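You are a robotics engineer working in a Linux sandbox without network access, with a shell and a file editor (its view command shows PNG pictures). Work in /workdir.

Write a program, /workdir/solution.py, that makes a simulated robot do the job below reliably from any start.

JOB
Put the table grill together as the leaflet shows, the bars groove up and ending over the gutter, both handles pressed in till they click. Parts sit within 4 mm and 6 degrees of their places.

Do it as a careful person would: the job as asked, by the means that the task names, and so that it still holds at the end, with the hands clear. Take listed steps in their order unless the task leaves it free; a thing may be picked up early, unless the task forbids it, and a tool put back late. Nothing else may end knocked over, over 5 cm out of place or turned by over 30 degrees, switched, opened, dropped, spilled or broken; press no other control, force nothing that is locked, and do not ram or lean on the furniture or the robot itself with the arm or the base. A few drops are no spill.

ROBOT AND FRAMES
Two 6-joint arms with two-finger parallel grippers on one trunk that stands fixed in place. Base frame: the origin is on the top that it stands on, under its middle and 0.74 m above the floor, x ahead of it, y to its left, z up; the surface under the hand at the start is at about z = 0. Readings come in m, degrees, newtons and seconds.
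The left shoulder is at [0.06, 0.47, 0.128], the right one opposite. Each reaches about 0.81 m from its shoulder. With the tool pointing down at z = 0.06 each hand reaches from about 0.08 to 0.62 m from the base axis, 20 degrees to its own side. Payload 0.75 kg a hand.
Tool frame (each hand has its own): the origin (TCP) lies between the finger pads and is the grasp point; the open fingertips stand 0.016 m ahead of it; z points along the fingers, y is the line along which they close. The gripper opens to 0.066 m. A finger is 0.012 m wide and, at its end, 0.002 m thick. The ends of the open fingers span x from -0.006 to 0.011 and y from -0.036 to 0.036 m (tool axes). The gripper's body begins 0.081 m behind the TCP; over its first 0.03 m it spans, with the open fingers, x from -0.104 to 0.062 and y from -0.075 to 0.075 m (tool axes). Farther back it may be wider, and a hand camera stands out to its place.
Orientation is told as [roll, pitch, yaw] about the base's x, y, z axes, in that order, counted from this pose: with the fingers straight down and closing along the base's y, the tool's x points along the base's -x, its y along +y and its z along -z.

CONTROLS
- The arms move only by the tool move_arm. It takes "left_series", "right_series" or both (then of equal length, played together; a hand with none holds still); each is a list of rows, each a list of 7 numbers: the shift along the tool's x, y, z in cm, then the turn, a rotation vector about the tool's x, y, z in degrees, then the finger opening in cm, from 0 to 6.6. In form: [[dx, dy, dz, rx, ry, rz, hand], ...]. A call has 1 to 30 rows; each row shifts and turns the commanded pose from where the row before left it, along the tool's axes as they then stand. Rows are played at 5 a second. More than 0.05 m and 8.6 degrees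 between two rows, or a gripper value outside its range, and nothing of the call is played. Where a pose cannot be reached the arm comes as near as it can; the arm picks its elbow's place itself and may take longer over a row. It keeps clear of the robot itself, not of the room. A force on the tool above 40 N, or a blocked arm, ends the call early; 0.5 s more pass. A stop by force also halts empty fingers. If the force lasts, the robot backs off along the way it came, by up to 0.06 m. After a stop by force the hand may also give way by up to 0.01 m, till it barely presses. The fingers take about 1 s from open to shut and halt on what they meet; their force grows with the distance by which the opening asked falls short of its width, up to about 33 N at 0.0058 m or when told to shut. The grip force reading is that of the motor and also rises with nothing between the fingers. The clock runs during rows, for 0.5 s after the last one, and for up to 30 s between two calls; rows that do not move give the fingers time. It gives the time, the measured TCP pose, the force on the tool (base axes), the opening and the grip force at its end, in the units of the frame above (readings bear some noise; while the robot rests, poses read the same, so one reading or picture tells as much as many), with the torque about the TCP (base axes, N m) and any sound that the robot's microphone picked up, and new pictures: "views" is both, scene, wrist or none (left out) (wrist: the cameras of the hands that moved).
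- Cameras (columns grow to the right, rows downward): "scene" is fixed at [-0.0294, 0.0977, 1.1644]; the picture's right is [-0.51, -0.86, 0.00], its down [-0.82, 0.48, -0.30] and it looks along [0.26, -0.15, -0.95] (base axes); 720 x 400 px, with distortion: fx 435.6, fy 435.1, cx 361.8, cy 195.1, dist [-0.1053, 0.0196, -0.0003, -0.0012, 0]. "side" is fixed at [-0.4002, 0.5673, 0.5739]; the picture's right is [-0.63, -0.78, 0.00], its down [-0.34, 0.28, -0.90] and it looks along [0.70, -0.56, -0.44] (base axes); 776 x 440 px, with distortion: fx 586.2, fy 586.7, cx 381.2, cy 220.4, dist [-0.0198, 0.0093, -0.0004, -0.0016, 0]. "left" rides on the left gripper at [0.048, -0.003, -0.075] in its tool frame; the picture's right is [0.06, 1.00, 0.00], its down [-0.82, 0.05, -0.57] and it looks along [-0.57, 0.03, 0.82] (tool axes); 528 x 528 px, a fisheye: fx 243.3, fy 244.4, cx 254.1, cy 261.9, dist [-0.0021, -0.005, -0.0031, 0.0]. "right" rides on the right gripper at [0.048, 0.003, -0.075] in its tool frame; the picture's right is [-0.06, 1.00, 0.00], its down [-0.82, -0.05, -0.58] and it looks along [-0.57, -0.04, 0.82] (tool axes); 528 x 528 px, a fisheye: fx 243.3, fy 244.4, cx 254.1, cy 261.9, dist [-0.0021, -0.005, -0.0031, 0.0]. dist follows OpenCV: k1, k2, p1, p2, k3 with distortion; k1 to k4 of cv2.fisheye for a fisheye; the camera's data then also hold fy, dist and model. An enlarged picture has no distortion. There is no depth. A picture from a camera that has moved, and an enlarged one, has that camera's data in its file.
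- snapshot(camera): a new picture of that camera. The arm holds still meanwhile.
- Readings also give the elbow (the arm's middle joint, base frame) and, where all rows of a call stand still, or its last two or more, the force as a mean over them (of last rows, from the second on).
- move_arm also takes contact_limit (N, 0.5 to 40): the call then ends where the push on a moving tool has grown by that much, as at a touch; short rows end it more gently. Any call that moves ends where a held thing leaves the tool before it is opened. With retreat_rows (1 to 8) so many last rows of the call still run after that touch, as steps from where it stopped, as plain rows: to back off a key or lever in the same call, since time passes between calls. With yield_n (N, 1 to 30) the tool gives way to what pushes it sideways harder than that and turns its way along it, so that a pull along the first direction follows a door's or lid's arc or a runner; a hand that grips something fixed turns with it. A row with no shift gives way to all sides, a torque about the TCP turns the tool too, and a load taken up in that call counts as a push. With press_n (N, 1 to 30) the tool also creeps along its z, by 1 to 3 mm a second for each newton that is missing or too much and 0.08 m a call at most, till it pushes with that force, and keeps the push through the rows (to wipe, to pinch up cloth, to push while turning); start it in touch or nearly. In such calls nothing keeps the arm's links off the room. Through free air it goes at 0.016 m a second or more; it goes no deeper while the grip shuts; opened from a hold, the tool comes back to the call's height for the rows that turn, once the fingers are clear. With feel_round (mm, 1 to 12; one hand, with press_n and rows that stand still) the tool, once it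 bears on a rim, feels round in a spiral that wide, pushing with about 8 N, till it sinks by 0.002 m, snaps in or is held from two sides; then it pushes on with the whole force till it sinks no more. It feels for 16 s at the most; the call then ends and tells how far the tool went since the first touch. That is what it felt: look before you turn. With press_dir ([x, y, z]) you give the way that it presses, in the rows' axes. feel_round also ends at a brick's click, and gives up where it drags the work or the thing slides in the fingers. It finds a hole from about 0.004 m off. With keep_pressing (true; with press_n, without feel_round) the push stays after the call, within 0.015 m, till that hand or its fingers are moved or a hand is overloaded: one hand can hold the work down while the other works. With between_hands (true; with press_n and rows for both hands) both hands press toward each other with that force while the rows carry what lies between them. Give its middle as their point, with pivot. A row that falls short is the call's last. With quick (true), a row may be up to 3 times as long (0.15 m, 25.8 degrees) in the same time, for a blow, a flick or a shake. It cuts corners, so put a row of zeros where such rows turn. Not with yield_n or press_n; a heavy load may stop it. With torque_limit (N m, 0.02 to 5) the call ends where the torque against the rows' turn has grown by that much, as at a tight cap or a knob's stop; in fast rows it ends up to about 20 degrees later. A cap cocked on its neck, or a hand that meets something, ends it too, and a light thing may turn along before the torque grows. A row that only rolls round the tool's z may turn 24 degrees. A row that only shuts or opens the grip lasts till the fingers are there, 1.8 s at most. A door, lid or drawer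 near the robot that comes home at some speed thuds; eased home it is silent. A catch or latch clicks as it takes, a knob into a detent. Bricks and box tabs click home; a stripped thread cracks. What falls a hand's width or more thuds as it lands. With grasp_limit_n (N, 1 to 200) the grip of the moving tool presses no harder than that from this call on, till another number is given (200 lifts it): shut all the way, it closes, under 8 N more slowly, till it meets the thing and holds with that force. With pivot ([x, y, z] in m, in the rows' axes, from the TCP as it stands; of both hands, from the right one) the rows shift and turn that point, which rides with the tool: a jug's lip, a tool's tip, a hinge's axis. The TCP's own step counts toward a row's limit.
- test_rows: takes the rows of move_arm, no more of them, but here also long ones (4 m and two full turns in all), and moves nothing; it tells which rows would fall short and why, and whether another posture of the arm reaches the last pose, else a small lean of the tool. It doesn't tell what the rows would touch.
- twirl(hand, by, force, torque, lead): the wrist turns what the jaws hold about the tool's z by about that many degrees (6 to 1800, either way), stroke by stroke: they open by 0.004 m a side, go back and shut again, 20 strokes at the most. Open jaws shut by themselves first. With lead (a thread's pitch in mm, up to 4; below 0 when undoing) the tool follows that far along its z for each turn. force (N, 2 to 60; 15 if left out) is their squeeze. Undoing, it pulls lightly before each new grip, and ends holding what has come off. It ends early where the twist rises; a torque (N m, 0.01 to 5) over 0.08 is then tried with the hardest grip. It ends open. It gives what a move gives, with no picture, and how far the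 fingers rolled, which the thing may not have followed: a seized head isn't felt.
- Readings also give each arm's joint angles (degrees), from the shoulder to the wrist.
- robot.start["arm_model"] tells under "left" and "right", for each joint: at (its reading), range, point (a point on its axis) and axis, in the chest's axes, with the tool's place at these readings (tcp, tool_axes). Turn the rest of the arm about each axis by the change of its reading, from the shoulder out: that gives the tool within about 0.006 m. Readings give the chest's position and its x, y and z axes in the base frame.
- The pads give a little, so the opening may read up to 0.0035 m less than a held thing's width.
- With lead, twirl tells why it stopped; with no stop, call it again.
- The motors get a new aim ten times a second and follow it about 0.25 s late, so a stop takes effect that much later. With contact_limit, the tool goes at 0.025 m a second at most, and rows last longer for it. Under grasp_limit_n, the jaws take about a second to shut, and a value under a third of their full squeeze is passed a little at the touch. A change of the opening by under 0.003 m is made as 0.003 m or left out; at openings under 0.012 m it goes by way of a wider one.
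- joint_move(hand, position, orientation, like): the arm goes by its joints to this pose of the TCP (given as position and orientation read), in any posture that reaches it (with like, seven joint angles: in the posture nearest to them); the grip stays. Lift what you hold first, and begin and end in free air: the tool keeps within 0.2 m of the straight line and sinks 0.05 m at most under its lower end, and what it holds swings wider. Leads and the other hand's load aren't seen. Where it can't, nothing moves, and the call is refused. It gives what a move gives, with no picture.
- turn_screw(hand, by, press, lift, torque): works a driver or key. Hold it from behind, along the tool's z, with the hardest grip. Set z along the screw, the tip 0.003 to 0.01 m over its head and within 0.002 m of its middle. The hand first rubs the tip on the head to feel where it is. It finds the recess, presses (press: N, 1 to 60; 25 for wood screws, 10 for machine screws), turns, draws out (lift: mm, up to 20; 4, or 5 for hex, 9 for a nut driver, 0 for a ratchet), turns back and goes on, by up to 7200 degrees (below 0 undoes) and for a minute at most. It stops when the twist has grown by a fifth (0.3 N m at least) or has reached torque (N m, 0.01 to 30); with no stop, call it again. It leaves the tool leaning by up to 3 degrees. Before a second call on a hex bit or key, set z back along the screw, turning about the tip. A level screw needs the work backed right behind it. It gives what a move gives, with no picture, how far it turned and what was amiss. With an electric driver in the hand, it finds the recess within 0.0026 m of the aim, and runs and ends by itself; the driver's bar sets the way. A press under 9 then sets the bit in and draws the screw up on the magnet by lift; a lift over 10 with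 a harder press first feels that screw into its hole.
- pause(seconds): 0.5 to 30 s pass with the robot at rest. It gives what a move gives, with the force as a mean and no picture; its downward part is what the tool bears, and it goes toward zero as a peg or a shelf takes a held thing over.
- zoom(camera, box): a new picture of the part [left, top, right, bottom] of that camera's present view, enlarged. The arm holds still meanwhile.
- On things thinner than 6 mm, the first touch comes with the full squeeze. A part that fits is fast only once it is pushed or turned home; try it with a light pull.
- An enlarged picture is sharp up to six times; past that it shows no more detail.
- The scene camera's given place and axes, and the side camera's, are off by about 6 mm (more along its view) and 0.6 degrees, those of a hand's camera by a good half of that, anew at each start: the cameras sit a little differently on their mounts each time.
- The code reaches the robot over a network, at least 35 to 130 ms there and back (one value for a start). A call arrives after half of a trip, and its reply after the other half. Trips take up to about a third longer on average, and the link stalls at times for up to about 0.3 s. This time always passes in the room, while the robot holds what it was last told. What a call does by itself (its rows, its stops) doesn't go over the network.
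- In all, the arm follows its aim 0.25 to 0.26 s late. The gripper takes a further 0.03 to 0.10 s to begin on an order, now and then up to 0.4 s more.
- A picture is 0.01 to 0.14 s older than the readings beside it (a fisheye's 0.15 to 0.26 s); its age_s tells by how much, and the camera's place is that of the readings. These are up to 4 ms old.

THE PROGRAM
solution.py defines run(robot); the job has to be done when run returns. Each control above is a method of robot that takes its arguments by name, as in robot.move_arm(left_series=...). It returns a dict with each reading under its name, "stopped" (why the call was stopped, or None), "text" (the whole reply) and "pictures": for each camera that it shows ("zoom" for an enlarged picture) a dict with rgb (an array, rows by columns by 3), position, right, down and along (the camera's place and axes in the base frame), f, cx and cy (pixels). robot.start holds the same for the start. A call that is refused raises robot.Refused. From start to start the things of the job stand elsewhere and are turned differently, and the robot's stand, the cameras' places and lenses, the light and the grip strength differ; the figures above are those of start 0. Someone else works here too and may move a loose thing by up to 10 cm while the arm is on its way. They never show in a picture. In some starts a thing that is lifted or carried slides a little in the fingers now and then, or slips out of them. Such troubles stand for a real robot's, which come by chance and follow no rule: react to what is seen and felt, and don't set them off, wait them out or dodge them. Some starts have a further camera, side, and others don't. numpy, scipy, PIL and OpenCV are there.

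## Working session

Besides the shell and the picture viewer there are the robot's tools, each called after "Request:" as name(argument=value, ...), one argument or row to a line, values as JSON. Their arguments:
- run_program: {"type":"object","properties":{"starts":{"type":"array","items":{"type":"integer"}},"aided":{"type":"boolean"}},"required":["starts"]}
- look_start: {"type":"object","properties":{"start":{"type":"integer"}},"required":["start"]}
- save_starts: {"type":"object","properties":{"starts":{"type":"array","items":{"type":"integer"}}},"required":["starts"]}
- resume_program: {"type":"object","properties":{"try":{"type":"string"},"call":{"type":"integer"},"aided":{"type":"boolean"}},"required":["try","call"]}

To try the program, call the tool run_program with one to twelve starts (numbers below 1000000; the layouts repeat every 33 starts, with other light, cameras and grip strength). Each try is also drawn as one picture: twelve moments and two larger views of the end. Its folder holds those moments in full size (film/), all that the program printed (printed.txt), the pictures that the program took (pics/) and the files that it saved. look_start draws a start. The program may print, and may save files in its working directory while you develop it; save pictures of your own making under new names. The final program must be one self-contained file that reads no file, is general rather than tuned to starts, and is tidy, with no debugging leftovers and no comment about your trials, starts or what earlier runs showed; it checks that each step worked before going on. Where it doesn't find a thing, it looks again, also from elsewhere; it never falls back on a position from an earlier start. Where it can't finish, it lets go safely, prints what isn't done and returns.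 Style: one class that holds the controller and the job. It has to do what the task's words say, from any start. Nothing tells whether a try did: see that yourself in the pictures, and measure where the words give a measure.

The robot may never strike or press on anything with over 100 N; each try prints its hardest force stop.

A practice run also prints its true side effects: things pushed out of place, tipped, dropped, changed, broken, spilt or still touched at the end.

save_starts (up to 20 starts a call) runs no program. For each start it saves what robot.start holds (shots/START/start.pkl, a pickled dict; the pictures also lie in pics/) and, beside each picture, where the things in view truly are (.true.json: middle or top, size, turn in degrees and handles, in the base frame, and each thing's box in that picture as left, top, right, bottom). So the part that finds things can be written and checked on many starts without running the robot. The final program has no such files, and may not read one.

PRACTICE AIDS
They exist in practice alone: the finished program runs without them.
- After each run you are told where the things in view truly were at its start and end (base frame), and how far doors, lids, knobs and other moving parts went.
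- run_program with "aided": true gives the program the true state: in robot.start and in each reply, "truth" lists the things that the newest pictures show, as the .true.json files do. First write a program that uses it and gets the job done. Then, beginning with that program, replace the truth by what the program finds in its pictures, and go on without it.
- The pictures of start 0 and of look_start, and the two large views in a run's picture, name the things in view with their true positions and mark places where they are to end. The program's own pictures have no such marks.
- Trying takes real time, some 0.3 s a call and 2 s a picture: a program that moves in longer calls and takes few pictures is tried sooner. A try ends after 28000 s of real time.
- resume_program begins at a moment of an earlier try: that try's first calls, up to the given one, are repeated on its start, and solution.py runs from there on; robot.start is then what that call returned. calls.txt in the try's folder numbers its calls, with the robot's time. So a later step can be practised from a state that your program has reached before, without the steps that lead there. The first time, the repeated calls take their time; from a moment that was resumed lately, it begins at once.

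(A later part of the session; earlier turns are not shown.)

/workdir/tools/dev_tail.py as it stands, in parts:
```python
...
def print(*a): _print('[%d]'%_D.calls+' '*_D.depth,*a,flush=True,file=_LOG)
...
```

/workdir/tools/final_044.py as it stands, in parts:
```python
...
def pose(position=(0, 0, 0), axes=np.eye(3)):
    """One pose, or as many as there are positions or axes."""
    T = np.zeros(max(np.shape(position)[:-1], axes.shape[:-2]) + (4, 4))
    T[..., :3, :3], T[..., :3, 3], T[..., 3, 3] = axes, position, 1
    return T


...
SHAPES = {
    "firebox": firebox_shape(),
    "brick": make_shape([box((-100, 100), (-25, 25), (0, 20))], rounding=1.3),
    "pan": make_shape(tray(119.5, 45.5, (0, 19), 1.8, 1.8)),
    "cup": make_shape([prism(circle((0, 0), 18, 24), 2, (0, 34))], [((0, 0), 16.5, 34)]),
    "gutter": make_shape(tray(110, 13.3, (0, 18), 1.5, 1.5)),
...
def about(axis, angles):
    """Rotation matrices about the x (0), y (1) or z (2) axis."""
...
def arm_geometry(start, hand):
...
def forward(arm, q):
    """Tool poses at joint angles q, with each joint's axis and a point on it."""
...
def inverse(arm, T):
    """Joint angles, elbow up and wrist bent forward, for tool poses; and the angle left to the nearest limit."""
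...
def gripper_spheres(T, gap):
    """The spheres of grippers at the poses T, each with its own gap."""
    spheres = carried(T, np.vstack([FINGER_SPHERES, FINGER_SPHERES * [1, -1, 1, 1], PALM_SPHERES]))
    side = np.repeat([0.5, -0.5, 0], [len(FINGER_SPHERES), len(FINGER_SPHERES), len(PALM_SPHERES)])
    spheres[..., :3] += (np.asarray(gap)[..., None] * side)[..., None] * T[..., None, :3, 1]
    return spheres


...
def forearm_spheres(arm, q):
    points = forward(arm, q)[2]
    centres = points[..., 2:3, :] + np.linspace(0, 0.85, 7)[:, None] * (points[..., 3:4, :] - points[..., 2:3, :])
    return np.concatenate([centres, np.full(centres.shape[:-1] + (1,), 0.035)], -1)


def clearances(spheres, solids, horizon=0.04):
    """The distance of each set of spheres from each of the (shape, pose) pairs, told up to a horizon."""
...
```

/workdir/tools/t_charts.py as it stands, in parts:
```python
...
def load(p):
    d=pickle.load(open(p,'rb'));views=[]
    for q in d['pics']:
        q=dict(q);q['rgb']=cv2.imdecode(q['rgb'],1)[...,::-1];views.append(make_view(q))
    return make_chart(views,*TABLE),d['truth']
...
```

View /tmp/g164.png

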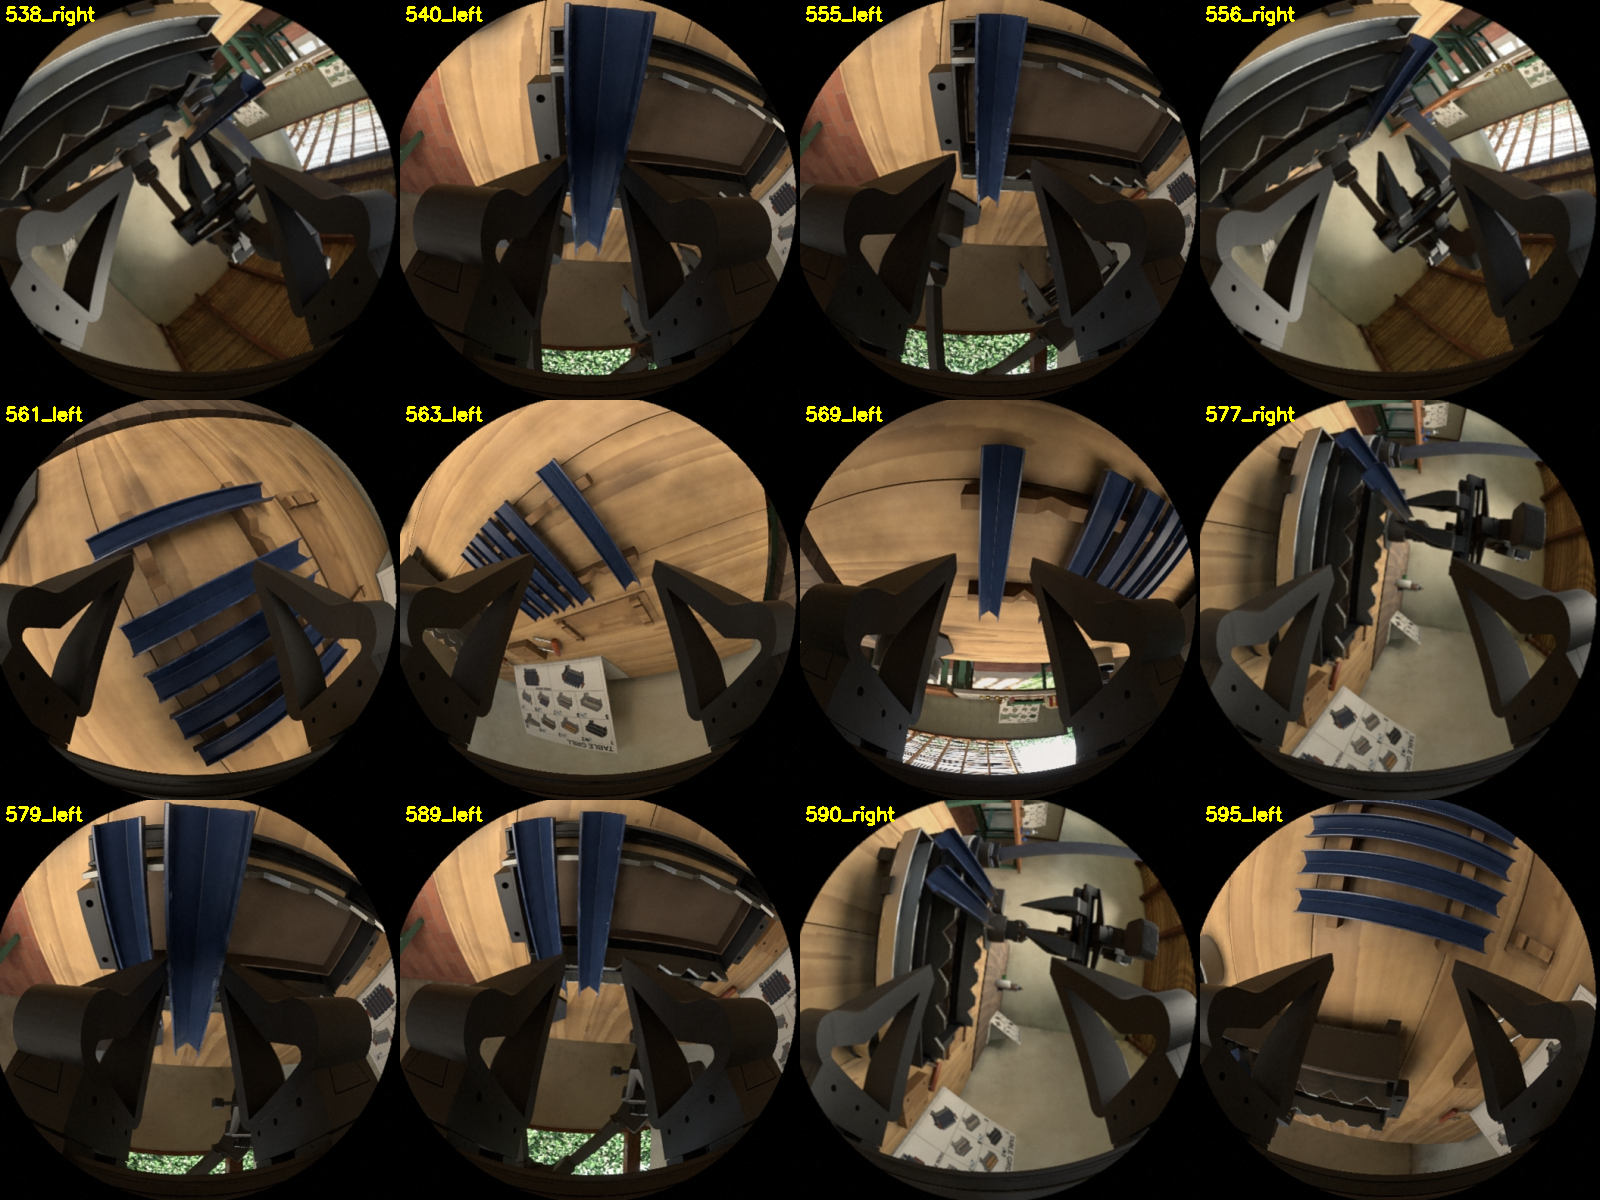

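```bash
cd /workdir && python3 - <<'EOF'
import cv2,numpy as np,json
d='runs/046_start164/pics/'
ims=[]
for f in ['595_left','597_left','603_right','606_right','609_right','620_left','622_left','626_left']:
    im=cv2.imread(d+f+'.png');j=json.load(open(d+f+'.json'))
    print(f,np.round(j['position'],3),np.round(j['along'],2),np.round(j['down'],2))
    c=cv2.resize(im,(400,400),interpolation=cv2.INTER_AREA);cv2.putText(c,f,(5,20),0,.6,(0,255,255),2);ims.append(c)
cv2.imwrite('/tmp/h164.png',np.vstack([np.hstack(ims[i:i+4]) for i in(0,4)]))
EOF
grep -n "land on something" -B32 -A12 solution.py
```

```text
595_left [0.323 0.128 0.19 ] [ 0.07 -0.52 -0.85] [ 0.2  -0.83  0.52]
597_left [0.35  0.282 0.139] [-0.03 -0.85 -0.53] [ 0.85 -0.3   0.44]
603_right [0.214 0.037 0.157] [ 0.47  0.64 -0.61] [-0.29  0.77  0.57]
606_right [0.242 0.011 0.134] [ 0.37  0.77 -0.52] [-0.25  0.62  0.74]
609_right [ 0.345 -0.     0.151] [-0.4   0.71 -0.58] [-0.92 -0.28  0.29]
620_left [0.325 0.161 0.187] [ 0.24 -0.05 -0.97] [0.97 0.02 0.24]
622_left [0.348 0.26  0.176] [-0.03 -0.43 -0.9 ] [ 0.67  0.66 -0.34]
626_left [0.207 0.142 0.132] [ 0.83  0.04 -0.56] [0.56 0.03 0.83]
1860-        ends = np.array([backed(T), raised(backed(T, 0.03), 0.03), raised(T, STAND_OFF)])
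1861-        q, slack = self.joints_for(hand, T + np.array([0.1, 0.2, 0.35, 0.5, 0.75, 1])[:, None, None, None] * (ends - T))
1862-        by_shoulder = np.linspace(hand.q, [hand.q - [0, 0.1, 0, 0, 0, 0]], 7)[1:]
1863-        ways = np.concatenate([q[:, slack[-1] > -2 * DEG], by_shoulder], 1)
1864-        rooms = self.rooms(hand, ways)
1865-        lost = np.maximum(np.minimum(self.rooms(hand, hand.q), 0.003) - rooms, 0).sum(-1)
1866-        merit = (np.minimum(rooms.min(-1), 0.02) - 10 * lost).sum(0) - 0.001 * np.arange(ways.shape[1])
1867-        self.follow(hand, ways[:, merit.argmax()], 0.01, still=2)
1868-
1869-    def reach_for(self, hand, thing, grasp, solids):
1870-        """Brings the open fingers round a thing, after a last look from close by."""
1871-        grasps, shape = grasps_of(thing.kind), SHAPES[thing.kind]
1872-        T = thing.T @ grasps.T[grasp]
1873-        self.open_to(hand, self.opening_for(T, grasps.width[grasp], solids + [(shape, thing.T)]))
1874-        self.travel(hand, backed(T), still=2)
1875-        sight = self.look(hand, thing, closely=False)
1876-        fit = fit_pose([sight], shape, thing.T, spread(1.5, 1))
1877-        if fit.count > 15 and fit.support < 0.4:
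1878-            raise Lost(f"the {thing.kind} has gone")
1879-        thing.T = fit.T
1880-        T, floor = thing.T @ grasps.T[grasp], min(apply(thing.T, shape.corners)[:, 2].min(), 0.002)
1881-        T = raised(T, np.clip(floor + 0.7 * MM - height_of(gripper_spheres(T, hand.opening)), 0, 0.003))
1882-        self.glide(hand, backed(T, 0.024))
1883-        self.settle(hand, backed(T, 0.024), 1.3 * MM)
1884-        free = hand.force
1885-        self.glide(hand, T, 0.005)
1886-        for _ in range(2):
1887-            short = (T - self.tool(hand))[:3, 3] @ T[:3, 2]
1888-            if (free - hand.force) @ T[:3, 2] > 14:
1889-                if short > 0.004:
1890-                    self.snags.append(T[:3, 3])
1891-                    self.glide(hand, backed(T), 0.008, unload=True)
1892:                    raise Trouble("the fingers land on something")
1893-                T = backed(T, short)
1894-                self.play(hand, [hand.q], unload=True)
1895-            self.settle(hand, T, 1.3 * MM, 1)
1896-
1897-    def pointing_at(self, tips, deviation):
1898-        """Tool poses with the fingertips at these points, turned and leaning by chance; and how far they lean."""
1899-        leans = self.rng.normal(0, deviation, tips.shape) * [1, 1, 0]
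1900-        axes = Rotation.from_rotvec(leans).as_matrix() @ about(2, self.rng.uniform(0, 2 * np.pi, len(tips))) @ DOWN_AXES
1901-        return pose(tips - 16 * MM * axes[..., 2], axes), norm(leans, axis=1)
1902-
1903-    def pushes(self, thing, way):
1904-        """Poses of the shut fingers behind or on a thing from which they can move it that way, with costs."""
```

View /tmp/h164.png

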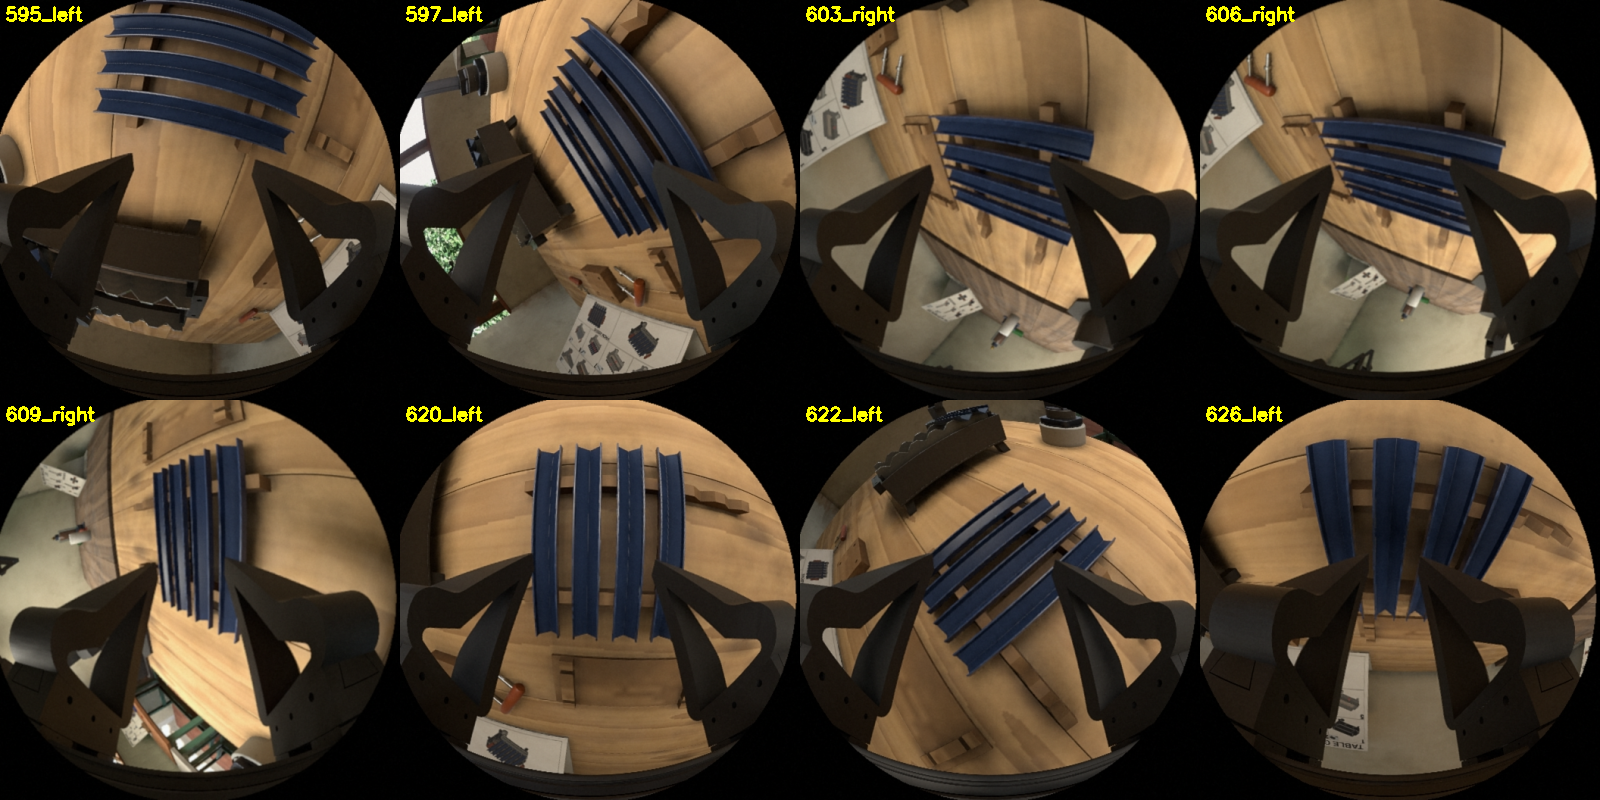

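```bash
cd /workdir && cat src/c_arm.py; grep -n "def rooms" -A40 src/f_job.py | head -90
```

```text
# ---------------------------------------------------------------- the arms

DOWN_AXES = np.diag([-1.0, 1.0, -1.0])
JOINTS = [0, 1, 3, 4, 5, 6]
ELBOW_SET_OFF = np.arctan2(0.05955, 0.3)


def about(axis, angles):
    """Rotation matrices about the x (0), y (1) or z (2) axis."""
    angles = np.asarray(angles)
    R = np.zeros(angles.shape + (3, 3))
    i, j = (axis + 1) % 3, (axis + 2) % 3
    R[..., axis, axis] = 1
    R[..., i, i] = R[..., j, j] = np.cos(angles)
    R[..., j, i] = np.sin(angles)
    R[..., i, j] = -R[..., j, i]
    return R


def read_pose(reply, hand):
    axes = Rotation.from_euler("xyz", reply[hand + "_orientation"], degrees=True).as_matrix() @ DOWN_AXES
    return pose(reply[hand + "_position"], axes)


def rows_through(poses, opening):
    """The rows that lead through tool poses; a step too long for one row is split."""
    rows = []
    for A, B in zip(poses, poses[1:]):
        twist = twist_between(A, B)
        count = int(max(norm(twist[:3]) / 0.049, norm(twist[3:]) / (8.4 * DEG))) + 1
        for k in range(count):
            axes = nudged(A, twist * k / count)[:3, :3]
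            rows.append([*(twist[:3] @ axes * 100 / count), *(twist[3:] @ axes / DEG / count), 100 * opening])
    return np.round(rows, 5).tolist()


def separation(A, B, radius):
    """How far apart poses are; a turn counts as the way of a point at this radius."""
    change = (A - B)[..., :3, :]
    return np.maximum(norm(change[..., 3], axis=-1), radius * norm(change[..., :3], axis=(-2, -1)) / np.sqrt(2))


def arm_geometry(start, hand):
    model = start["arm_model"][hand]
    points = np.array(model["point"])
    signs = np.where(np.isin(JOINTS, (0, 4, 6)), np.sign(model["axis"][0][2]), 1)
    limits = np.sort(np.array(model["range"])[JOINTS] * signs[:, None] * DEG, axis=1) + [5 * DEG, -5 * DEG]
    limits[2], limits[4, 0] = ELBOW_SET_OFF + np.array([16, 140]) * DEG, 10 * DEG
    return Record(shoulder=points[1] + start["chest position"], upper=norm(points[3] - points[1]),
                  fore=norm(points[5] - points[3]), tool=norm(model["tcp"] - points[5]), limits=limits,
                  signs=signs)


def forward(arm, q):
    """Tool poses at joint angles q, with each joint's axis and a point on it."""
    waist = about(2, q[..., 0])
    fore = waist @ about(1, q[..., 1] + q[..., 2])
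    roll = fore @ about(2, q[..., 3])
    tool = roll @ about(1, q[..., 4]) @ about(2, q[..., 5])
    elbow = arm.shoulder + arm.upper * (waist @ about(1, q[..., 1] + ELBOW_SET_OFF))[..., 2]
    wrist = elbow + arm.fore * fore[..., 2]
    T = pose(wrist + arm.tool * tool[..., 2], tool)
    shoulder = np.broadcast_to(arm.shoulder, elbow.shape)
    axes = np.stack([waist[..., 2], waist[..., 1], waist[..., 1], fore[..., 2], roll[..., 1], tool[..., 2]], -2)
    return T, axes, np.stack([shoulder, shoulder, elbow, wrist, wrist, wrist], -2)


def inverse(arm, T):
    """Joint angles, elbow up and wrist bent forward, for tool poses; and the angle left to the nearest limit."""
    wrist = T[..., :3, 3] - arm.tool * T[..., :3, 2] - arm.shoulder
    reach = norm(wrist, axis=-1)
    bend = (reach ** 2 - arm.upper ** 2 - arm.fore ** 2) / (2 * arm.upper * arm.fore)
    elbow = np.arccos(np.clip(bend, -1, 1))
    lean = np.arctan2(norm(wrist[..., :2], axis=-1), wrist[..., 2])
    lean = lean - np.arctan2(arm.fore * np.sin(elbow), arm.upper + arm.fore * np.cos(elbow))
    waist = np.arctan2(wrist[..., 1], wrist[..., 0])
    R = np.swapaxes(about(2, waist) @ about(1, lean + elbow), -1, -2) @ T[..., :3, :3]
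    q = np.stack([waist, lean - ELBOW_SET_OFF, elbow + ELBOW_SET_OFF, np.arctan2(R[..., 1, 2], R[..., 0, 2]),
                  np.arccos(np.clip(R[..., 2, 2], -1, 1)), np.arctan2(R[..., 2, 1], -R[..., 2, 0])], -1)
    slack = np.minimum(q - arm.limits[:, 0], arm.limits[:, 1] - q).min(-1)
    return q, np.minimum(slack, (norm(wrist[..., :2], axis=-1) - 0.1) * 4)


def finger_shape():
    """The finger on the tool's +y side, with its tip's inner face at y = 0."""
    def section(half_width, y, z):
        return box((-half_width, half_width), y, (z,))
    solids = [np.vstack([section(6, (0, 1.5), 16), section(22, (0, 25), -39)]), box((-20, 20), (0, 40), (-78, -39))]
    solids += [prism(circle((s * 15.5, -48), 11.5, 8), 1, (0, 25)) for s in SIDES]
    return make_shape(solids)


def finger_spheres():
    spheres = [(x, 15.5, z, 11.5) for x in (-15.5, 0, 15.5) for z in (-48, -64)]
    for u in np.linspace(0, 1, 12):
        for x in np.linspace(-1, 1, 3 if u < 0.4 else 5) * (6 + 16 * u):
            spheres += [(x, 1.5 + 23.5 * u, 16 - 55 * u, u), (x, 3 * u, 16 - 55 * u, 0)]
    return np.array(spheres) * MM


FINGER, FINGER_SPHERES = finger_shape(), finger_spheres()
PALM = make_shape([box((-32, 32), (-77, 77), (-105, -73)), box((32, 66), (-30, 30), (-105, -68)),
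                   box((-115, -32), (-30, 30), (-145, -90)), box((-35, 35), (-35, 35), (-235, -105))], step=100)
PALM_SPHERES = np.array([(x, y, -90, 19) for x in (-13, 13) for y in range(-60, 61, 20)]
                        + [(47, -14, -87, 21), (47, 14, -87, 21), (-50, 0, -115, 29), (-88, 0, -118, 33)]
                        + [(0, 0, z, 39) for z in (-130, -165, -200)]) * MM
LINK = make_shape([box((-40, 40), (-40, 40), (-40, 345))], step=400)
MAST = make_shape([prism(circle((0, 0), 57, 8), 2, (0, 80)), prism(circle((0, 0), 38, 8), 2, (80, 130)),
                   np.vstack([prism(circle((x, 0), 28, 8), 2, (z,)) for x, z in ((0, 130), (-140, 620))])], step=600)
FOOT = make_shape([prism(circle((0, 0), 100, 8), 2, (0, 80)), prism(circle((0, 0), 65, 8), 2, (80, 170))], step=600)


def carried(T, spheres):
    """Spheres (x, y, z, radius) at each of the poses T."""
    centres = spheres[:, :3] @ np.swapaxes(T[..., :3, :3], -1, -2) + T[..., None, :3, 3]
    return np.concatenate([centres, np.broadcast_to(spheres[:, 3:], centres.shape[:-1] + (1,))], -1)


def gripper_spheres(T, gap):
    """The spheres of grippers at the poses T, each with its own gap."""
    spheres = carried(T, np.vstack([FINGER_SPHERES, FINGER_SPHERES * [1, -1, 1, 1], PALM_SPHERES]))
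    side = np.repeat([0.5, -0.5, 0], [len(FINGER_SPHERES), len(FINGER_SPHERES), len(PALM_SPHERES)])
    spheres[..., :3] += (np.asarray(gap)[..., None] * side)[..., None] * T[..., None, :3, 1]
    return spheres


def shape_spheres(shape, T):
    """Points on the edges of a shape at the poses T, as spheres without size."""
    return carried(T, np.insert(shape.mid[::len(shape.mid) // 80 + 1], 3, 0, axis=1))


def height_of(spheres):
    return (spheres[..., 2] - spheres[..., 3]).min(-1)


def gripper_solids(T, gap):
    return [(FINGER, T @ spin(z=z) @ pose([0, gap / 2, 0])) for z in (0, 180)] + [(PALM, T)]


def link_solids(arm, q):
    _, axes, points = forward(arm, q)
    links = []
    for start, end in ((points[1], points[2]), (points[2], points[3])):
        along = (end - start) / norm(end - start)
        links.append((LINK, pose(start, np.column_stack([np.cross(axes[1], along), axes[1], along]))))
    return links


def forearm_spheres(arm, q):
    points = forward(arm, q)[2]
    centres = points[..., 2:3, :] + np.linspace(0, 0.85, 7)[:, None] * (points[..., 3:4, :] - points[..., 2:3, :])
    return np.concatenate([centres, np.full(centres.shape[:-1] + (1,), 0.035)], -1)


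def clearances(spheres, solids, horizon=0.04):
    """The distance of each set of spheres from each of the (shape, pose) pairs, told up to a horizon."""
    centres, radii = spheres[..., :3], spheres[..., 3]
    rooms = np.full(radii.shape[:-1] + (len(solids),), horizon)
    low, high = (f(centres.reshape(-1, 3), axis=0) + s * (horizon + 0.04) for f, s in ((np.min, -1), (np.max, 1)))
    for k, (shape, T) in enumerate(solids):
        corners = apply(T, shape.corners)
        if (corners.max(0) < low).any() or (corners.min(0) > high).any():
            continue
        local = (centres - T[:3, 3]) @ T[:3, :3]
        near = np.maximum(shape.low - local, local - shape.high).max(-1) - radii < horizon
        if near.any():
            room = np.full(radii.shape, horizon)
            room[near] = -depth_inside(shape, local[near]) - radii[near]
            rooms[..., k] = np.minimum(room.min(-1), horizon)
    return rooms


def clearance(spheres, solids, horizon=0.04):
    return clearances(spheres, solids, horizon).min(-1, initial=horizon)
103:    def rooms(self, hand, q, gap=0.0):
104-        """How far the arm and its load stay from the table and from each other thing, at the joint angles q."""
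105-        T = self.tool(hand, q)
106-        spheres = [gripper_spheres(T, max(hand.gap, hand.opening, gap)), forearm_spheres(hand.arm, q)]
107-        if hand.load:
108-            spheres.append(shape_spheres(SHAPES[hand.load.kind], T @ hand.hold))
109-        spheres = np.concatenate(spheres, -2)
110-        solids = self.solids(hand.load) + self.furniture + self.arm_solids(self.other(hand))
111-        return np.concatenate([clearances(spheres, solids), height_of(spheres)[..., None]], -1)
112-
113-    # ------------------------------------------------------------ moving
114-
115-    def send(self, hand, aims):
116-        """Leads the joints' aims from the first of these through the others, never near a straight elbow or wrist."""
117-        aims = [aims[0], *np.clip(aims[1:], *(hand.arm.limits + [-5 * DEG, 5 * DEG]).T)]
118-        rows = rows_through(forward(hand.arm, np.array(aims) - hand.offsets)[0], hand.opening)
119-        for first in range(0, len(rows), 30):
120-            reply = self.robot.move_arm(**{hand.name + "_series": rows[first:first + 30]})
121-            if reply["stopped"]:
122-                break
123-        hand.lag, was_inverted = aims[-1] - hand.q, hand.inverted
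124-        self.note(reply)
125-        if reply["stopped"]:
126-            hand.lag = np.zeros(6)
127-        for each in self.hands:
128-            if each.load and each.gap < max(each.width - 0.006, 0.4 * each.width):
129-                self.fallen, each.load = [each.load], None
130-                self.forget(self.fallen[0])
131-                raise Lost(f"the {self.fallen[0].kind} has slipped out of the fingers")
132-        if reply["stopped"] or hand.inverted > was_inverted:
133-            raise Trouble(reply["stopped"] or "the arm has changed its posture")
134-
135-    def play(self, hand, path, still=0, unload=False):
136-        """Runs through joint angles, aiming past each by the joints' friction. To unload is to give up a push."""
137-        q, lag = hand.q, np.clip(hand.lag, -FRICTION, FRICTION)
138-        aims, run = [q + (hand.lag if unload else lag)], np.zeros(6)
139-        for target in path:
140-            moves, way = np.abs(target - q) > 0.08 * DEG, np.sign(target - q)
141-            run = np.where(moves, (way * run > 0) * run + target - q, run)
142-            q, lag = np.where(moves, target, q), np.where(moves, way * np.maximum(way * lag, 0.85 * FRICTION), lag)
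143-            aims.append(q + lag)
```

```bash
cd /workdir && cat > tools/t_gap.py <<'EOF'
"""From a wrist picture's camera pose: the tool pose, pushed on along z, against the true firebox with rails."""
import sys,json,pickle,numpy as np
sys.path.insert(0,'/workdir');import importlib.util
sp=importlib.util.spec_from_file_location('s','/workdir/tools/final_044.py');S=importlib.util.module_from_spec(sp);sp.loader.exec_module(S)
pic,hand,x,y,yaw=sys.argv[1],sys.argv[2],*map(float,sys.argv[3:6])
j=json.load(open(pic));C=np.column_stack([j['right'],j['down'],j['along']])
s=1 if hand=='left' else -1
E=np.column_stack([[.06*s,1,0],[-.82,.05*s,-.575],[-.57,.035*s,.82]]);u,_,v=np.linalg.svd(E);E=u@v
R=C@E.T;u,_,v=np.linalg.svd(R);R=u@v
p=np.array(j['position'])-R@[.048,-.003*s,-.075]
T=S.pose(p,R);print('tool',p.round(3),'z',R[:,2].round(2),'x',R[:,0].round(2),'y',R[:,1].round(2),'standoff',S.STAND_OFF)
a=np.radians(yaw);Rf=S.about(2,a);F=S.pose(np.array([x,y,0])+.0227*Rf[:,1],Rf)
start=pickle.load(open('/workdir/shots/0/start.pkl','rb'));arm=S.arm_geometry(start,hand)
solids=[(S.SHAPES['firebox'],F),(S.SHAPES['rail'],F@S.pose([0,.055,.083])),(S.SHAPES['rail'],F@S.pose([0,-.055,.078]))]
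print('rail z',S.SHAPES['rail'].low,S.SHAPES['rail'].high)
for d in np.arange(0,S.STAND_OFF+.001,.01):
    U=S.pose(p+d*R[:,2],R);q,sl=S.inverse(arm,U)
    g=S.gripper_spheres(U,.035);f=S.forearm_spheres(arm,q)
    pts=S.forward(arm,q)[2]
    print('%.2f'%d,U[:3,3].round(3),'q',np.degrees(q).round(),'grip',(S.clearances(g,solids,.1)*1e3).round(),'fore',(S.clearances(f,solids,.1)*1e3).round(),'wrist',pts[3].round(3),'elbow',pts[2].round(3))
EOF
python3 tools/t_gap.py runs/046_start164/pics/609_right.json right 0.24 -0.143 5
```

```text
tool [0.313 0.064 0.099] z [ 0.2   0.74 -0.64] x [ 0.98 -0.14  0.14] y [ 0.01 -0.65 -0.76] standoff 0.055
rail z [-0.121 -0.002  0.   ] [0.121 0.002 0.03 ]
0.00 [0.313 0.064 0.099] q [  61.   25.   95.   46.   15. -154.] grip [-2. -6. 72.] fore [100. 100. 100.] wrist [ 0.273 -0.085  0.226] elbow [ 0.147 -0.313  0.375]
0.01 [0.314 0.071 0.092] q [  61.   27.   93.   46.   15. -154.] grip [-8.  1. 73.] fore [100.  94.  99.] wrist [ 0.275 -0.077  0.22 ] elbow [ 0.15  -0.305  0.369]
0.02 [0.316 0.079 0.086] q [  62.   28.   91.   45.   15. -154.] grip [-11.   8.  67.] fore [100.  88.  93.] wrist [ 0.277 -0.07   0.213] elbow [ 0.153 -0.298  0.363]
0.03 [0.318 0.086 0.08 ] q [  62.   30.   90.   45.   15. -153.] grip [-7. 11. 68.] fore [94. 82. 87.] wrist [ 0.279 -0.062  0.207] elbow [ 0.156 -0.291  0.357]
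0.04 [0.32  0.094 0.073] q [  62.   32.   88.   44.   15. -152.] grip [-0. 16. 75.] fore [87. 75. 80.] wrist [ 0.281 -0.055  0.201] elbow [ 0.159 -0.285  0.35 ]
0.05 [0.322 0.101 0.067] q [  62.   34.   86.   44.   15. -152.] grip [ 7. 20. 83.] fore [81. 69. 74.] wrist [ 0.283 -0.047  0.194] elbow [ 0.162 -0.278  0.343]
```

```bash
cd /workdir && for p in 569_left 626_left; do python3 tools/t_gap.py runs/046_start164/pics/$p.json left 0.24 -0.143 5 | sed -n '1p;$p'; done;  for p in 603_right 606_right; do python3 tools/t_gap.py runs/046_start164/pics/$p.json right 0.24 -0.143 5 | sed -n '1p;3p'; done; grep -n "def travel" -B2 -A45 src/f_job.py; grep -n "def route" -A70 src/f_job.py | head -110
```

```text
tool [0.358 0.296 0.082] z [-0.35  0.05 -0.94] x [ 0.94 -0.   -0.35] y [-0.02 -1.   -0.04] standoff 0.055
0.05 [0.341 0.298 0.035] q [-27.  18. 107.  -7.  74. 156.] grip [100. 100. 100.] fore [100. 100. 100.] wrist [0.411 0.289 0.222] elbow [0.193 0.402 0.395]
tool [0.279 0.146 0.08 ] z [ 0.36  0.02 -0.93] x [-0.93  0.01 -0.36] y [0.01 1.   0.02] standoff 0.055
0.05 [0.297 0.147 0.033] q [-63.  14. 114.  27.  46. -81.] grip [100. 100. 100.] fore [100. 100. 100.] wrist [0.225 0.143 0.219] elbow [0.119 0.353 0.405]
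tool [0.257 0.091 0.1  ] z [ 0.55  0.08 -0.83] x [ 0.02 -1.   -0.09] y [-0.84  0.03 -0.55] standoff 0.055
0.00 [0.257 0.091 0.1  ] q [ 81.  45.  52. -33.  75.  -2.] grip [ 59.  80. 100.] fore [100. 100. 100.] wrist [0.148 0.074 0.267] elbow [ 0.1  -0.22  0.3 ]
tool [0.277 0.078 0.086] z [ 0.45  0.28 -0.85] x [ 0.05 -0.96 -0.29] y [-0.89  0.09 -0.45] standoff 0.055
0.00 [0.277 0.078 0.086] q [ 76.  35.  72. -28.  53.  -0.] grip [ 30.  48. 100.] fore [100. 100. 100.] wrist [0.186 0.022 0.255] elbow [ 0.115 -0.257  0.34 ]
226-        raise Trouble("no free way")
227-
228:    def travel(self, hand, T, still=0):
229-        self.follow(hand, self.route(hand, self.joints_for(hand, T)[0]), 0.028 if hand.load else 0.034, still=still)
230-
231-    def retire(self, hand, out_of_sight=False):
232-        """Takes the arm out of the other's way, or right out of the scene camera's view of the table."""
233-        place, yaw = ((-0.02, 0.8, 0.25), 100) if out_of_sight else ((0.33, 0.5, 0.3), 0)
234-        T = pose(np.array(place) * [1, hand.side, 1], about(2, hand.side * yaw * DEG) @ DOWN_AXES)
235-        if norm((self.tool(hand) - T)[:3, 3]) > 0.03:
236-            self.travel(hand, T)
237-
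238-    def unbend(self, hand):
239-        """Brings an arm whose elbow or wrist has gone over to the other side back into the usual posture."""
240-        T = pose([0.33, 0.4 * hand.side, 0.33], DOWN_AXES)
241-        like = np.insert(inverse(hand.arm, T)[0] * hand.arm.signs / DEG, 2, 0)
242-        self.note(self.robot.joint_move(hand=hand.name, position=T[:3, 3].tolist(), orientation=[0, 0, 0],
243-                                        like=like.tolist()))
244-        hand.lag = np.zeros(6)
245-
246-    def open_to(self, hand, opening):
247-        hand.opening = float(np.clip(opening, 0.012, WIDE_OPEN))
248-        if abs(hand.gap - hand.opening) > 0.002:
249-            self.play(hand, [], still=2)
250-
251-    # ------------------------------------------------------------ looking
252-
253-    def sight(self, hand, view, q, subject):
254-        """What a picture from this hand's camera at q can show of the subject."""
255-        hands = gripper_solids(self.tool(hand, q), hand.gap) + self.arm_solids(self.other(hand))
256-        solids = [(shape, T) for shape, T in self.solids(subject) if norm((T - subject.T)[:2, 3]) < 0.3]
257-        return Record(view=view, camera=self.tool(hand, q) @ hand.eye, doubt=None, hands=hands, blockers=hands + solids)
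258-
259-    def sensitivity(self, hand, q):
260-        """How the firebox's apparent pose, seen at q, hangs on the calibration; and that pose's covariance."""
261-        T, axes, points = forward(hand.arm, q)
262-        camera, spot = hand.base @ T @ hand.eye, self.firebox.T[:3, 3]
263-        H, from_camera = np.zeros((6, 42)), lever(spot - camera[:3, 3])
264-        H[:, 36:] = np.eye(6)
265-        H[:, hand.span] = -np.hstack([np.vstack([np.cross(axes, spot - points).T, axes.T]),
266-                                      lever(spot - hand.arm.shoulder), from_camera @ np.kron(np.eye(2), T[:3, :3])])
267-        return H, H @ self.covariance @ H.T + from_camera @ CAMERA_NOISE @ from_camera.T
268-
269-    def loosen_firebox(self, shift_mm, turn_deg):
270-        """Allows that the firebox may have moved by about so much."""
271-        self.covariance[36:, 36:] += spread((shift_mm, shift_mm, 0), (0, 0, turn_deg))
272-
273-    def anchor(self, hand, view):
190:    def route(self, hand, goal, tries=700):
191-        """Corners of a way to the joint angles `goal` that soon gains room from everything, and keeps it.
192-
193-        Branches are grown from both ends, upward first, till two of them can be joined.
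194-        """
195-        ends = self.tool(hand, np.array([hand.q, goal]))
196-        given = np.minimum(self.rooms(hand, np.array([hand.q, goal])), 0.031)[:, None] - 0.003
197-        least_slack, slope, most = min(self.joints_for(hand, ends)[1].min(), 0) - DEG, 0.35, 0.028
198-
199-        def is_free(a, b):
200-            path = np.linspace(a, b, int(np.abs(b - a).max() / 0.04) + 3)
201-            T = self.tool(hand, path)
202-            again, slack = self.joints_for(hand, T)
203-            need = np.minimum((given + slope * separation(ends[:, None], T, 0.1)[..., None]).min(0), most)
204-            return (slack.min() > least_slack and np.abs(again - path).max() < 0.01
205-                    and all((self.rooms(hand, path[::-k]) >= need[::-k]).all() for k in (5, 1)))
206-
207-        if is_free(hand.q, goal):
208-            return [goal]
209-        trees, lift = ([[hand.q]], [[goal]]), np.array([0, -1, 0, 0, 0.4, 0])
210-        for k in range(tries):
211-            slope, most = (slope, most) if k < 250 else (0.12, 0.02)
212-            own, others = trees[k % 2], trees[1 - k % 2]
213-            branch = own[self.rng.integers(len(own)) if k > 3 else 0]
214-            size = (0.12, 0.3)[k // 2] if k < 4 else self.rng.choice([0.06, 0.15, 0.4])
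215-            branch = branch + [branch[-1] + size * (lift if k < 4 else 0.6 * lift + self.rng.normal(size=6))]
216-            if not is_free(*branch[-2:]):
217-                continue
218-            own.append(branch)
219-            for other in sorted(others, key=lambda way: len(way) + norm(way[-1] - branch[-1]))[:3]:
220-                if is_free(branch[-1], other[-1]):
221-                    way = (branch + other[::-1])[::-1 if k % 2 else 1]
222-                    for n in range(len(way) - 2, 0, -1):
223-                        if is_free(way[n - 1], way[n + 1]):
224-                            del way[n]
225-                    return way[1:]
226-        raise Trouble("no free way")
227-
228-    def travel(self, hand, T, still=0):
229-        self.follow(hand, self.route(hand, self.joints_for(hand, T)[0]), 0.028 if hand.load else 0.034, still=still)
230-
231-    def retire(self, hand, out_of_sight=False):
232-        """Takes the arm out of the other's way, or right out of the scene camera's view of the table."""
233-        place, yaw = ((-0.02, 0.8, 0.25), 100) if out_of_sight else ((0.33, 0.5, 0.3), 0)
234-        T = pose(np.array(place) * [1, hand.side, 1], about(2, hand.side * yaw * DEG) @ DOWN_AXES)
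235-        if norm((self.tool(hand) - T)[:3, 3]) > 0.03:
236-            self.travel(hand, T)
237-
238-    def unbend(self, hand):
239-        """Brings an arm whose elbow or wrist has gone over to the other side back into the usual posture."""
240-        T = pose([0.33, 0.4 * hand.side, 0.33], DOWN_AXES)
241-        like = np.insert(inverse(hand.arm, T)[0] * hand.arm.signs / DEG, 2, 0)
242-        self.note(self.robot.joint_move(hand=hand.name, position=T[:3, 3].tolist(), orientation=[0, 0, 0],
243-                                        like=like.tolist()))
244-        hand.lag = np.zeros(6)
245-
246-    def open_to(self, hand, opening):
247-        hand.opening = float(np.clip(opening, 0.012, WIDE_OPEN))
248-        if abs(hand.gap - hand.opening) > 0.002:
249-            self.play(hand, [], still=2)
250-
251-    # ------------------------------------------------------------ looking
252-
253-    def sight(self, hand, view, q, subject):
254-        """What a picture from this hand's camera at q can show of the subject."""
255-        hands = gripper_solids(self.tool(hand, q), hand.gap) + self.arm_solids(self.other(hand))
256-        solids = [(shape, T) for shape, T in self.solids(subject) if norm((T - subject.T)[:2, 3]) < 0.3]
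257-        return Record(view=view, camera=self.tool(hand, q) @ hand.eye, doubt=None, hands=hands, blockers=hands + solids)
258-
259-    def sensitivity(self, hand, q):
260-        """How the firebox's apparent pose, seen at q, hangs on the calibration; and that pose's covariance."""
```

```bash
cd /workdir
cat > solution.py <<'EOF'
def run(robot):
    s = robot.start
    print({k: v for k, v in s.items() if k.startswith("right_")})
    r = robot.pause(seconds=0.5)
    print(r["text"][:1500])
    robot.snapshot(camera="scene")
    robot.zoom(camera="scene", box=[220, 120, 440, 300])
    try:
        robot.snapshot(camera="side")
    except robot.Refused:
        pass
    robot.snapshot(camera="left")
    robot.snapshot(camera="right")
EOF
```

```text
(no output)
```

Request:
resume_program(
  try="046_start164",
  call=555,
)

```text
start 164: the program ran to its end; ended at 1129 s after 6 calls; force stops 0; side effects: gr box is still touched; picture: runs/047_start164/film.png
truly, at the start (base frame, m): grill firebox middle [0.24, -0.143, 0.051], turned 5.0 degrees; fire brick middle [0.313, -0.314, 0.01], turned -2.0 degrees; fire brick middle [0.357, -0.421, 0.01], turned -4.0 degrees; ember pan middle [0.286, -0.539, 0.01], turned -4.0 degrees; grease cup middle [0.458, -0.339, 0.017], turned -5.0 degrees; grease gutter middle [0.522, -0.335, 0.009], turned -90.0 degrees; notched rail middle [0.46, 0.2, 0.02], turned -90.0 degrees; notched rail middle [0.55, 0.203, 0.015], turned -91.0 degrees; grooved grill bar middle [0.315, 0.295, 0.019], turned -90.0 degrees; grooved grill bar middle [0.218, 0.355, 0.009], turned 100.0 degrees; grooved grill bar middle [0.315, 0.219, 0.019], turned -90.0 degrees; grooved grill bar middle [0.315, 0.181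, 0.019], turned -90.0 degrees; grooved grill bar middle [0.315, 0.143, 0.019], turned -90.0 degrees; grooved grill bar middle [0.315, 0.105, 0.019], turned -90.0 degrees; wooden grill handle middle [0.521, 0.006, 0.007], turned -124.0 degrees; wooden grill handle middle [0.584, -0.318, 0.007], turned -5.0 degrees
truly, at the end (base frame, m): grill firebox middle [0.24, -0.143, 0.051], turned 5.0 degrees; fire brick middle [0.234, -0.086, 0.042], turned -175.0 degrees; fire brick middle [0.241, -0.155, 0.042], turned 5.0 degrees; ember pan middle [0.238, -0.119, 0.062], turned -175.0 degrees; grease cup middle [0.342, -0.215, 0.039], turned -168.0 degrees; grease gutter middle [0.248, -0.219, 0.075], turned 5.0 degrees; notched rail middle [0.243, -0.175, 0.093], turned 5.0 degrees; notched rail middle [0.233, -0.065, 0.098], turned 5.0 degrees; grooved grill bar middle [0.182, -0.133, 0.108], turned 6.0 degrees; grooved grill bar middle [0.145, -0.14, 0.108], turned -174.0 degrees; grooved grill bar middle [0.315, 0.219, 0.019], turned -90.0 degrees; grooved grill bar middle [0.315, 0.181, 0.019], turned -90.0 degrees; grooved grill bar middle [0.315, 0.143, 0.019], turned -90.0 degrees; grooved grill bar middle [0.315, 0.105, 0.019], turned -90.0 degrees; wooden grill handle middle [0.521, 0.006, 0.007], turned -124.0 degrees; wooden grill handle middle [0.584, -0.318, 0.007], turned -5.0 degrees
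{'right_position': [0.3125, 0.0628, 0.0992], 'right_orientation': [-49.8, 8.1, 171.7], 'right_ft_force': [-0.2, 0.9, 20.4], 'right_mean force': [-0.26, 1.33, 19.14], 'right_moment': [-2.03, 0.4, -0.02], 'right_finger_gap': 0.037, 'right_grip_force': 0.0, 'right_joint angles': [61.1, 24.6, 0.0, 95.2, 45.2, 15.0, -153.8], 'right_elbow': [0.147, -0.3129, 0.3759]}
time: 1128.3
left_position: [0.3228, 0.5057, 0.3014]
left_orientation: [0.6, 0.7, 0.4]
left_ft_force: [0.8, 0.4, -0.7]
left_mean force: [0.78, -0.15, -0.34]
left_moment: [0.0, -0.07, -0.03]
left_finger_gap: 0.066
left_grip_force: 0.1
left_joint angles: [-7.2, -15.9, 0.0, 92.7, -0.8, 103.8, -7.0]
left_elbow: [0.035, 0.4669, 0.4329]
right_position: [0.3125, 0.0629, 0.0992]
right_orientation: [-49.8, 8.1, 171.7]
right_ft_force: [0.1, 1.3, 20.1]
right_mean force: [-0.29, 1.6, 19.47]
right_moment: [-2.11, 0.39, -0.05]
right_finger_gap: 0.037
right_grip_force: 0.0
right_joint angles: [61.1, 24.6, 0.0, 95.2, 45.3, 15.0, -153.8]
right_elbow: [0.147, -0.3129, 0.3759]
chest position: [-0.0003, -0.0001, 0.1281]
chest axes: [[1.0, 0.0, 0.0002], [0.0, 1.0, 0.0], [-0.0002, 0.0, 1.0]]
```

```bash
cd /workdir && cp solution.py tools/probe.py && cp tools/final_044.py solution.py && ls -d runs/047* && ls runs/047*/pics
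```

```text
runs/047_start164
611_scene.json
611_scene.png
612_zoom.json
612_zoom.png
613_side.json
613_side.png
614_left.json
614_left.png
615_right.json
615_right.png
```

```bash
cd /workdir; python3 - <<'EOF'
import cv2,numpy as np
d='runs/047_start164/pics/'
a=cv2.imread(d+'612_zoom.png');b=cv2.imread(d+'613_side.png');print(a.shape,b.shape)
h=440;a=cv2.resize(a,(int(a.shape[1]*h/a.shape[0]),h));b=cv2.resize(b,(int(b.shape[1]*h/b.shape[0]),h))
cv2.imwrite('/tmp/p164.png',np.hstack([a,b]))
EOF
grep -n "    def \|^def \|^class " src/f_job.py src/e_steps.py | awk -F'def |class ' '{print $1 $2}' | cut -c1-90 | tr '\n' ';' | sed 's/src\/f_job.py://g; s/self, //g; s/  */ /g'
```

```text
(399, 720, 3) (440, 776, 3)
16:Trouble(Exception):;20:Lost(Trouble):;24:backed(T, distance=STAND_OFF):;28:raised(T, height):;32:among(thing, things):;36:number_of(kind, things):;40:GrillBuilder:;43: __init__(robot):;54: make_hand(name, first):;64: other(hand):;69: tool(hand, q=None):;72: joints_for(hand, T):;75: note(reply):;87: solids(*without):;90: arm_solids(hand, q=None):;94: nearest_hand(T):;97: loose(kind):;100: forget(thing):;103: rooms(hand, q, gap=0.0):;115: send(hand, aims):;135: play(hand, path, still=0, unload=False):;147: bear_down(hand, force):;153: follow(hand, corners, stride, **options):;166: glide(hand, T, stride=0.012, **options):;175: settle(hand, T, tolerance=1.0 * MM, tries=3):;190: route(hand, goal, tries=700):;199: is_free(a, b):;228: travel(hand, T, still=0):;231: retire(hand, out_of_sight=False):;238: unbend(hand):;246: open_to(hand, opening):;253: sight(hand, view, q, subject):;259: sensitivity(hand, q):;269: loosen_firebox(shift_mm, turn_deg):;273: anchor(hand, view):;296: look(hand, subject, closely=True):;313: telling(sight, subject):;323: go_and_look(hand,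 subject, earlier=(), distances=(0.16, 0.26), ;352: scan(self):;363: starts(values, axis):;379: take_stock(kind):;403: list_things(chart, known, kind):;420: adopt(T):;428: calibrate(self):;449: sight_firebox(self):;460: check_grill(self):;479: is_astray(sights, step, thing):;485: close_charts(self):;498: look_around(kind):;504: seek(kind, chart, doubtful):;518: refit(thing, sights):;520: fitted(poses, shift, turn, tries):;528: leaning(T, roll):;552: inspect(hand, thing):;582: weigh_up(hand):;584: fitted(hold, shift, turn, tries):;606: rate(hand, tools, widths, solids, height=0.05):;620: picking_costs(hand, thing):;626: seating_costs(step, thing):;638: meeting(giver, kind, held, taken):;662: relay(hand, kind, held, width, seating):;685: plan_pick(thing, step, hands):;701: choose(step):;718: opening_for(T, width, solids):;727: close_on(hand, thing, width):;736: let_go(hand, opening):;742: withdraw(hand):;754: reach_for(hand, thing, grasp, solids):;782: pointing_at(tips, deviation):;788: pushes(thing, way):;803: plan_push(thing):;824: nudge(thing, push):;837: pick(step):;865: hand_over(giver, relay):;877: sink(hand, T):;888: lower(hand, goal, mouth, lead):;915: seen_at_seat(step, thing):;921: stands_in_holes(step, handle):;927: install(hand, step):;956: plan_press(handle):;968: press_home(handle):;988: verify(step, thing):;1001: register(step, thing):;1010: goal_for(hand, step):;1017: free_spots(hand, rests):;1028: put_down(hand, step=None):;1054: build_in(step):;1072: back_off(self):;1082: empty_hands(self):;1087: open_steps(self):;1090: build(self):;1120: finish(self):;1130:run(robot):;src/e_steps.py:3:make_step(name, kind, place, slope=0.0, cant=0.0, mouth=8.0, yaw=0.0):;src/e_steps.py:48:symmetries(kind):;src/e_steps.py:57:grasps_of(kind):;src/e_steps.py:83:crowding(kind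, T, width, options):;src/e_steps.py:91:mismatch(kind, T, goal):;src/e_steps.py:98:rolled(kind, T, eye):;
```

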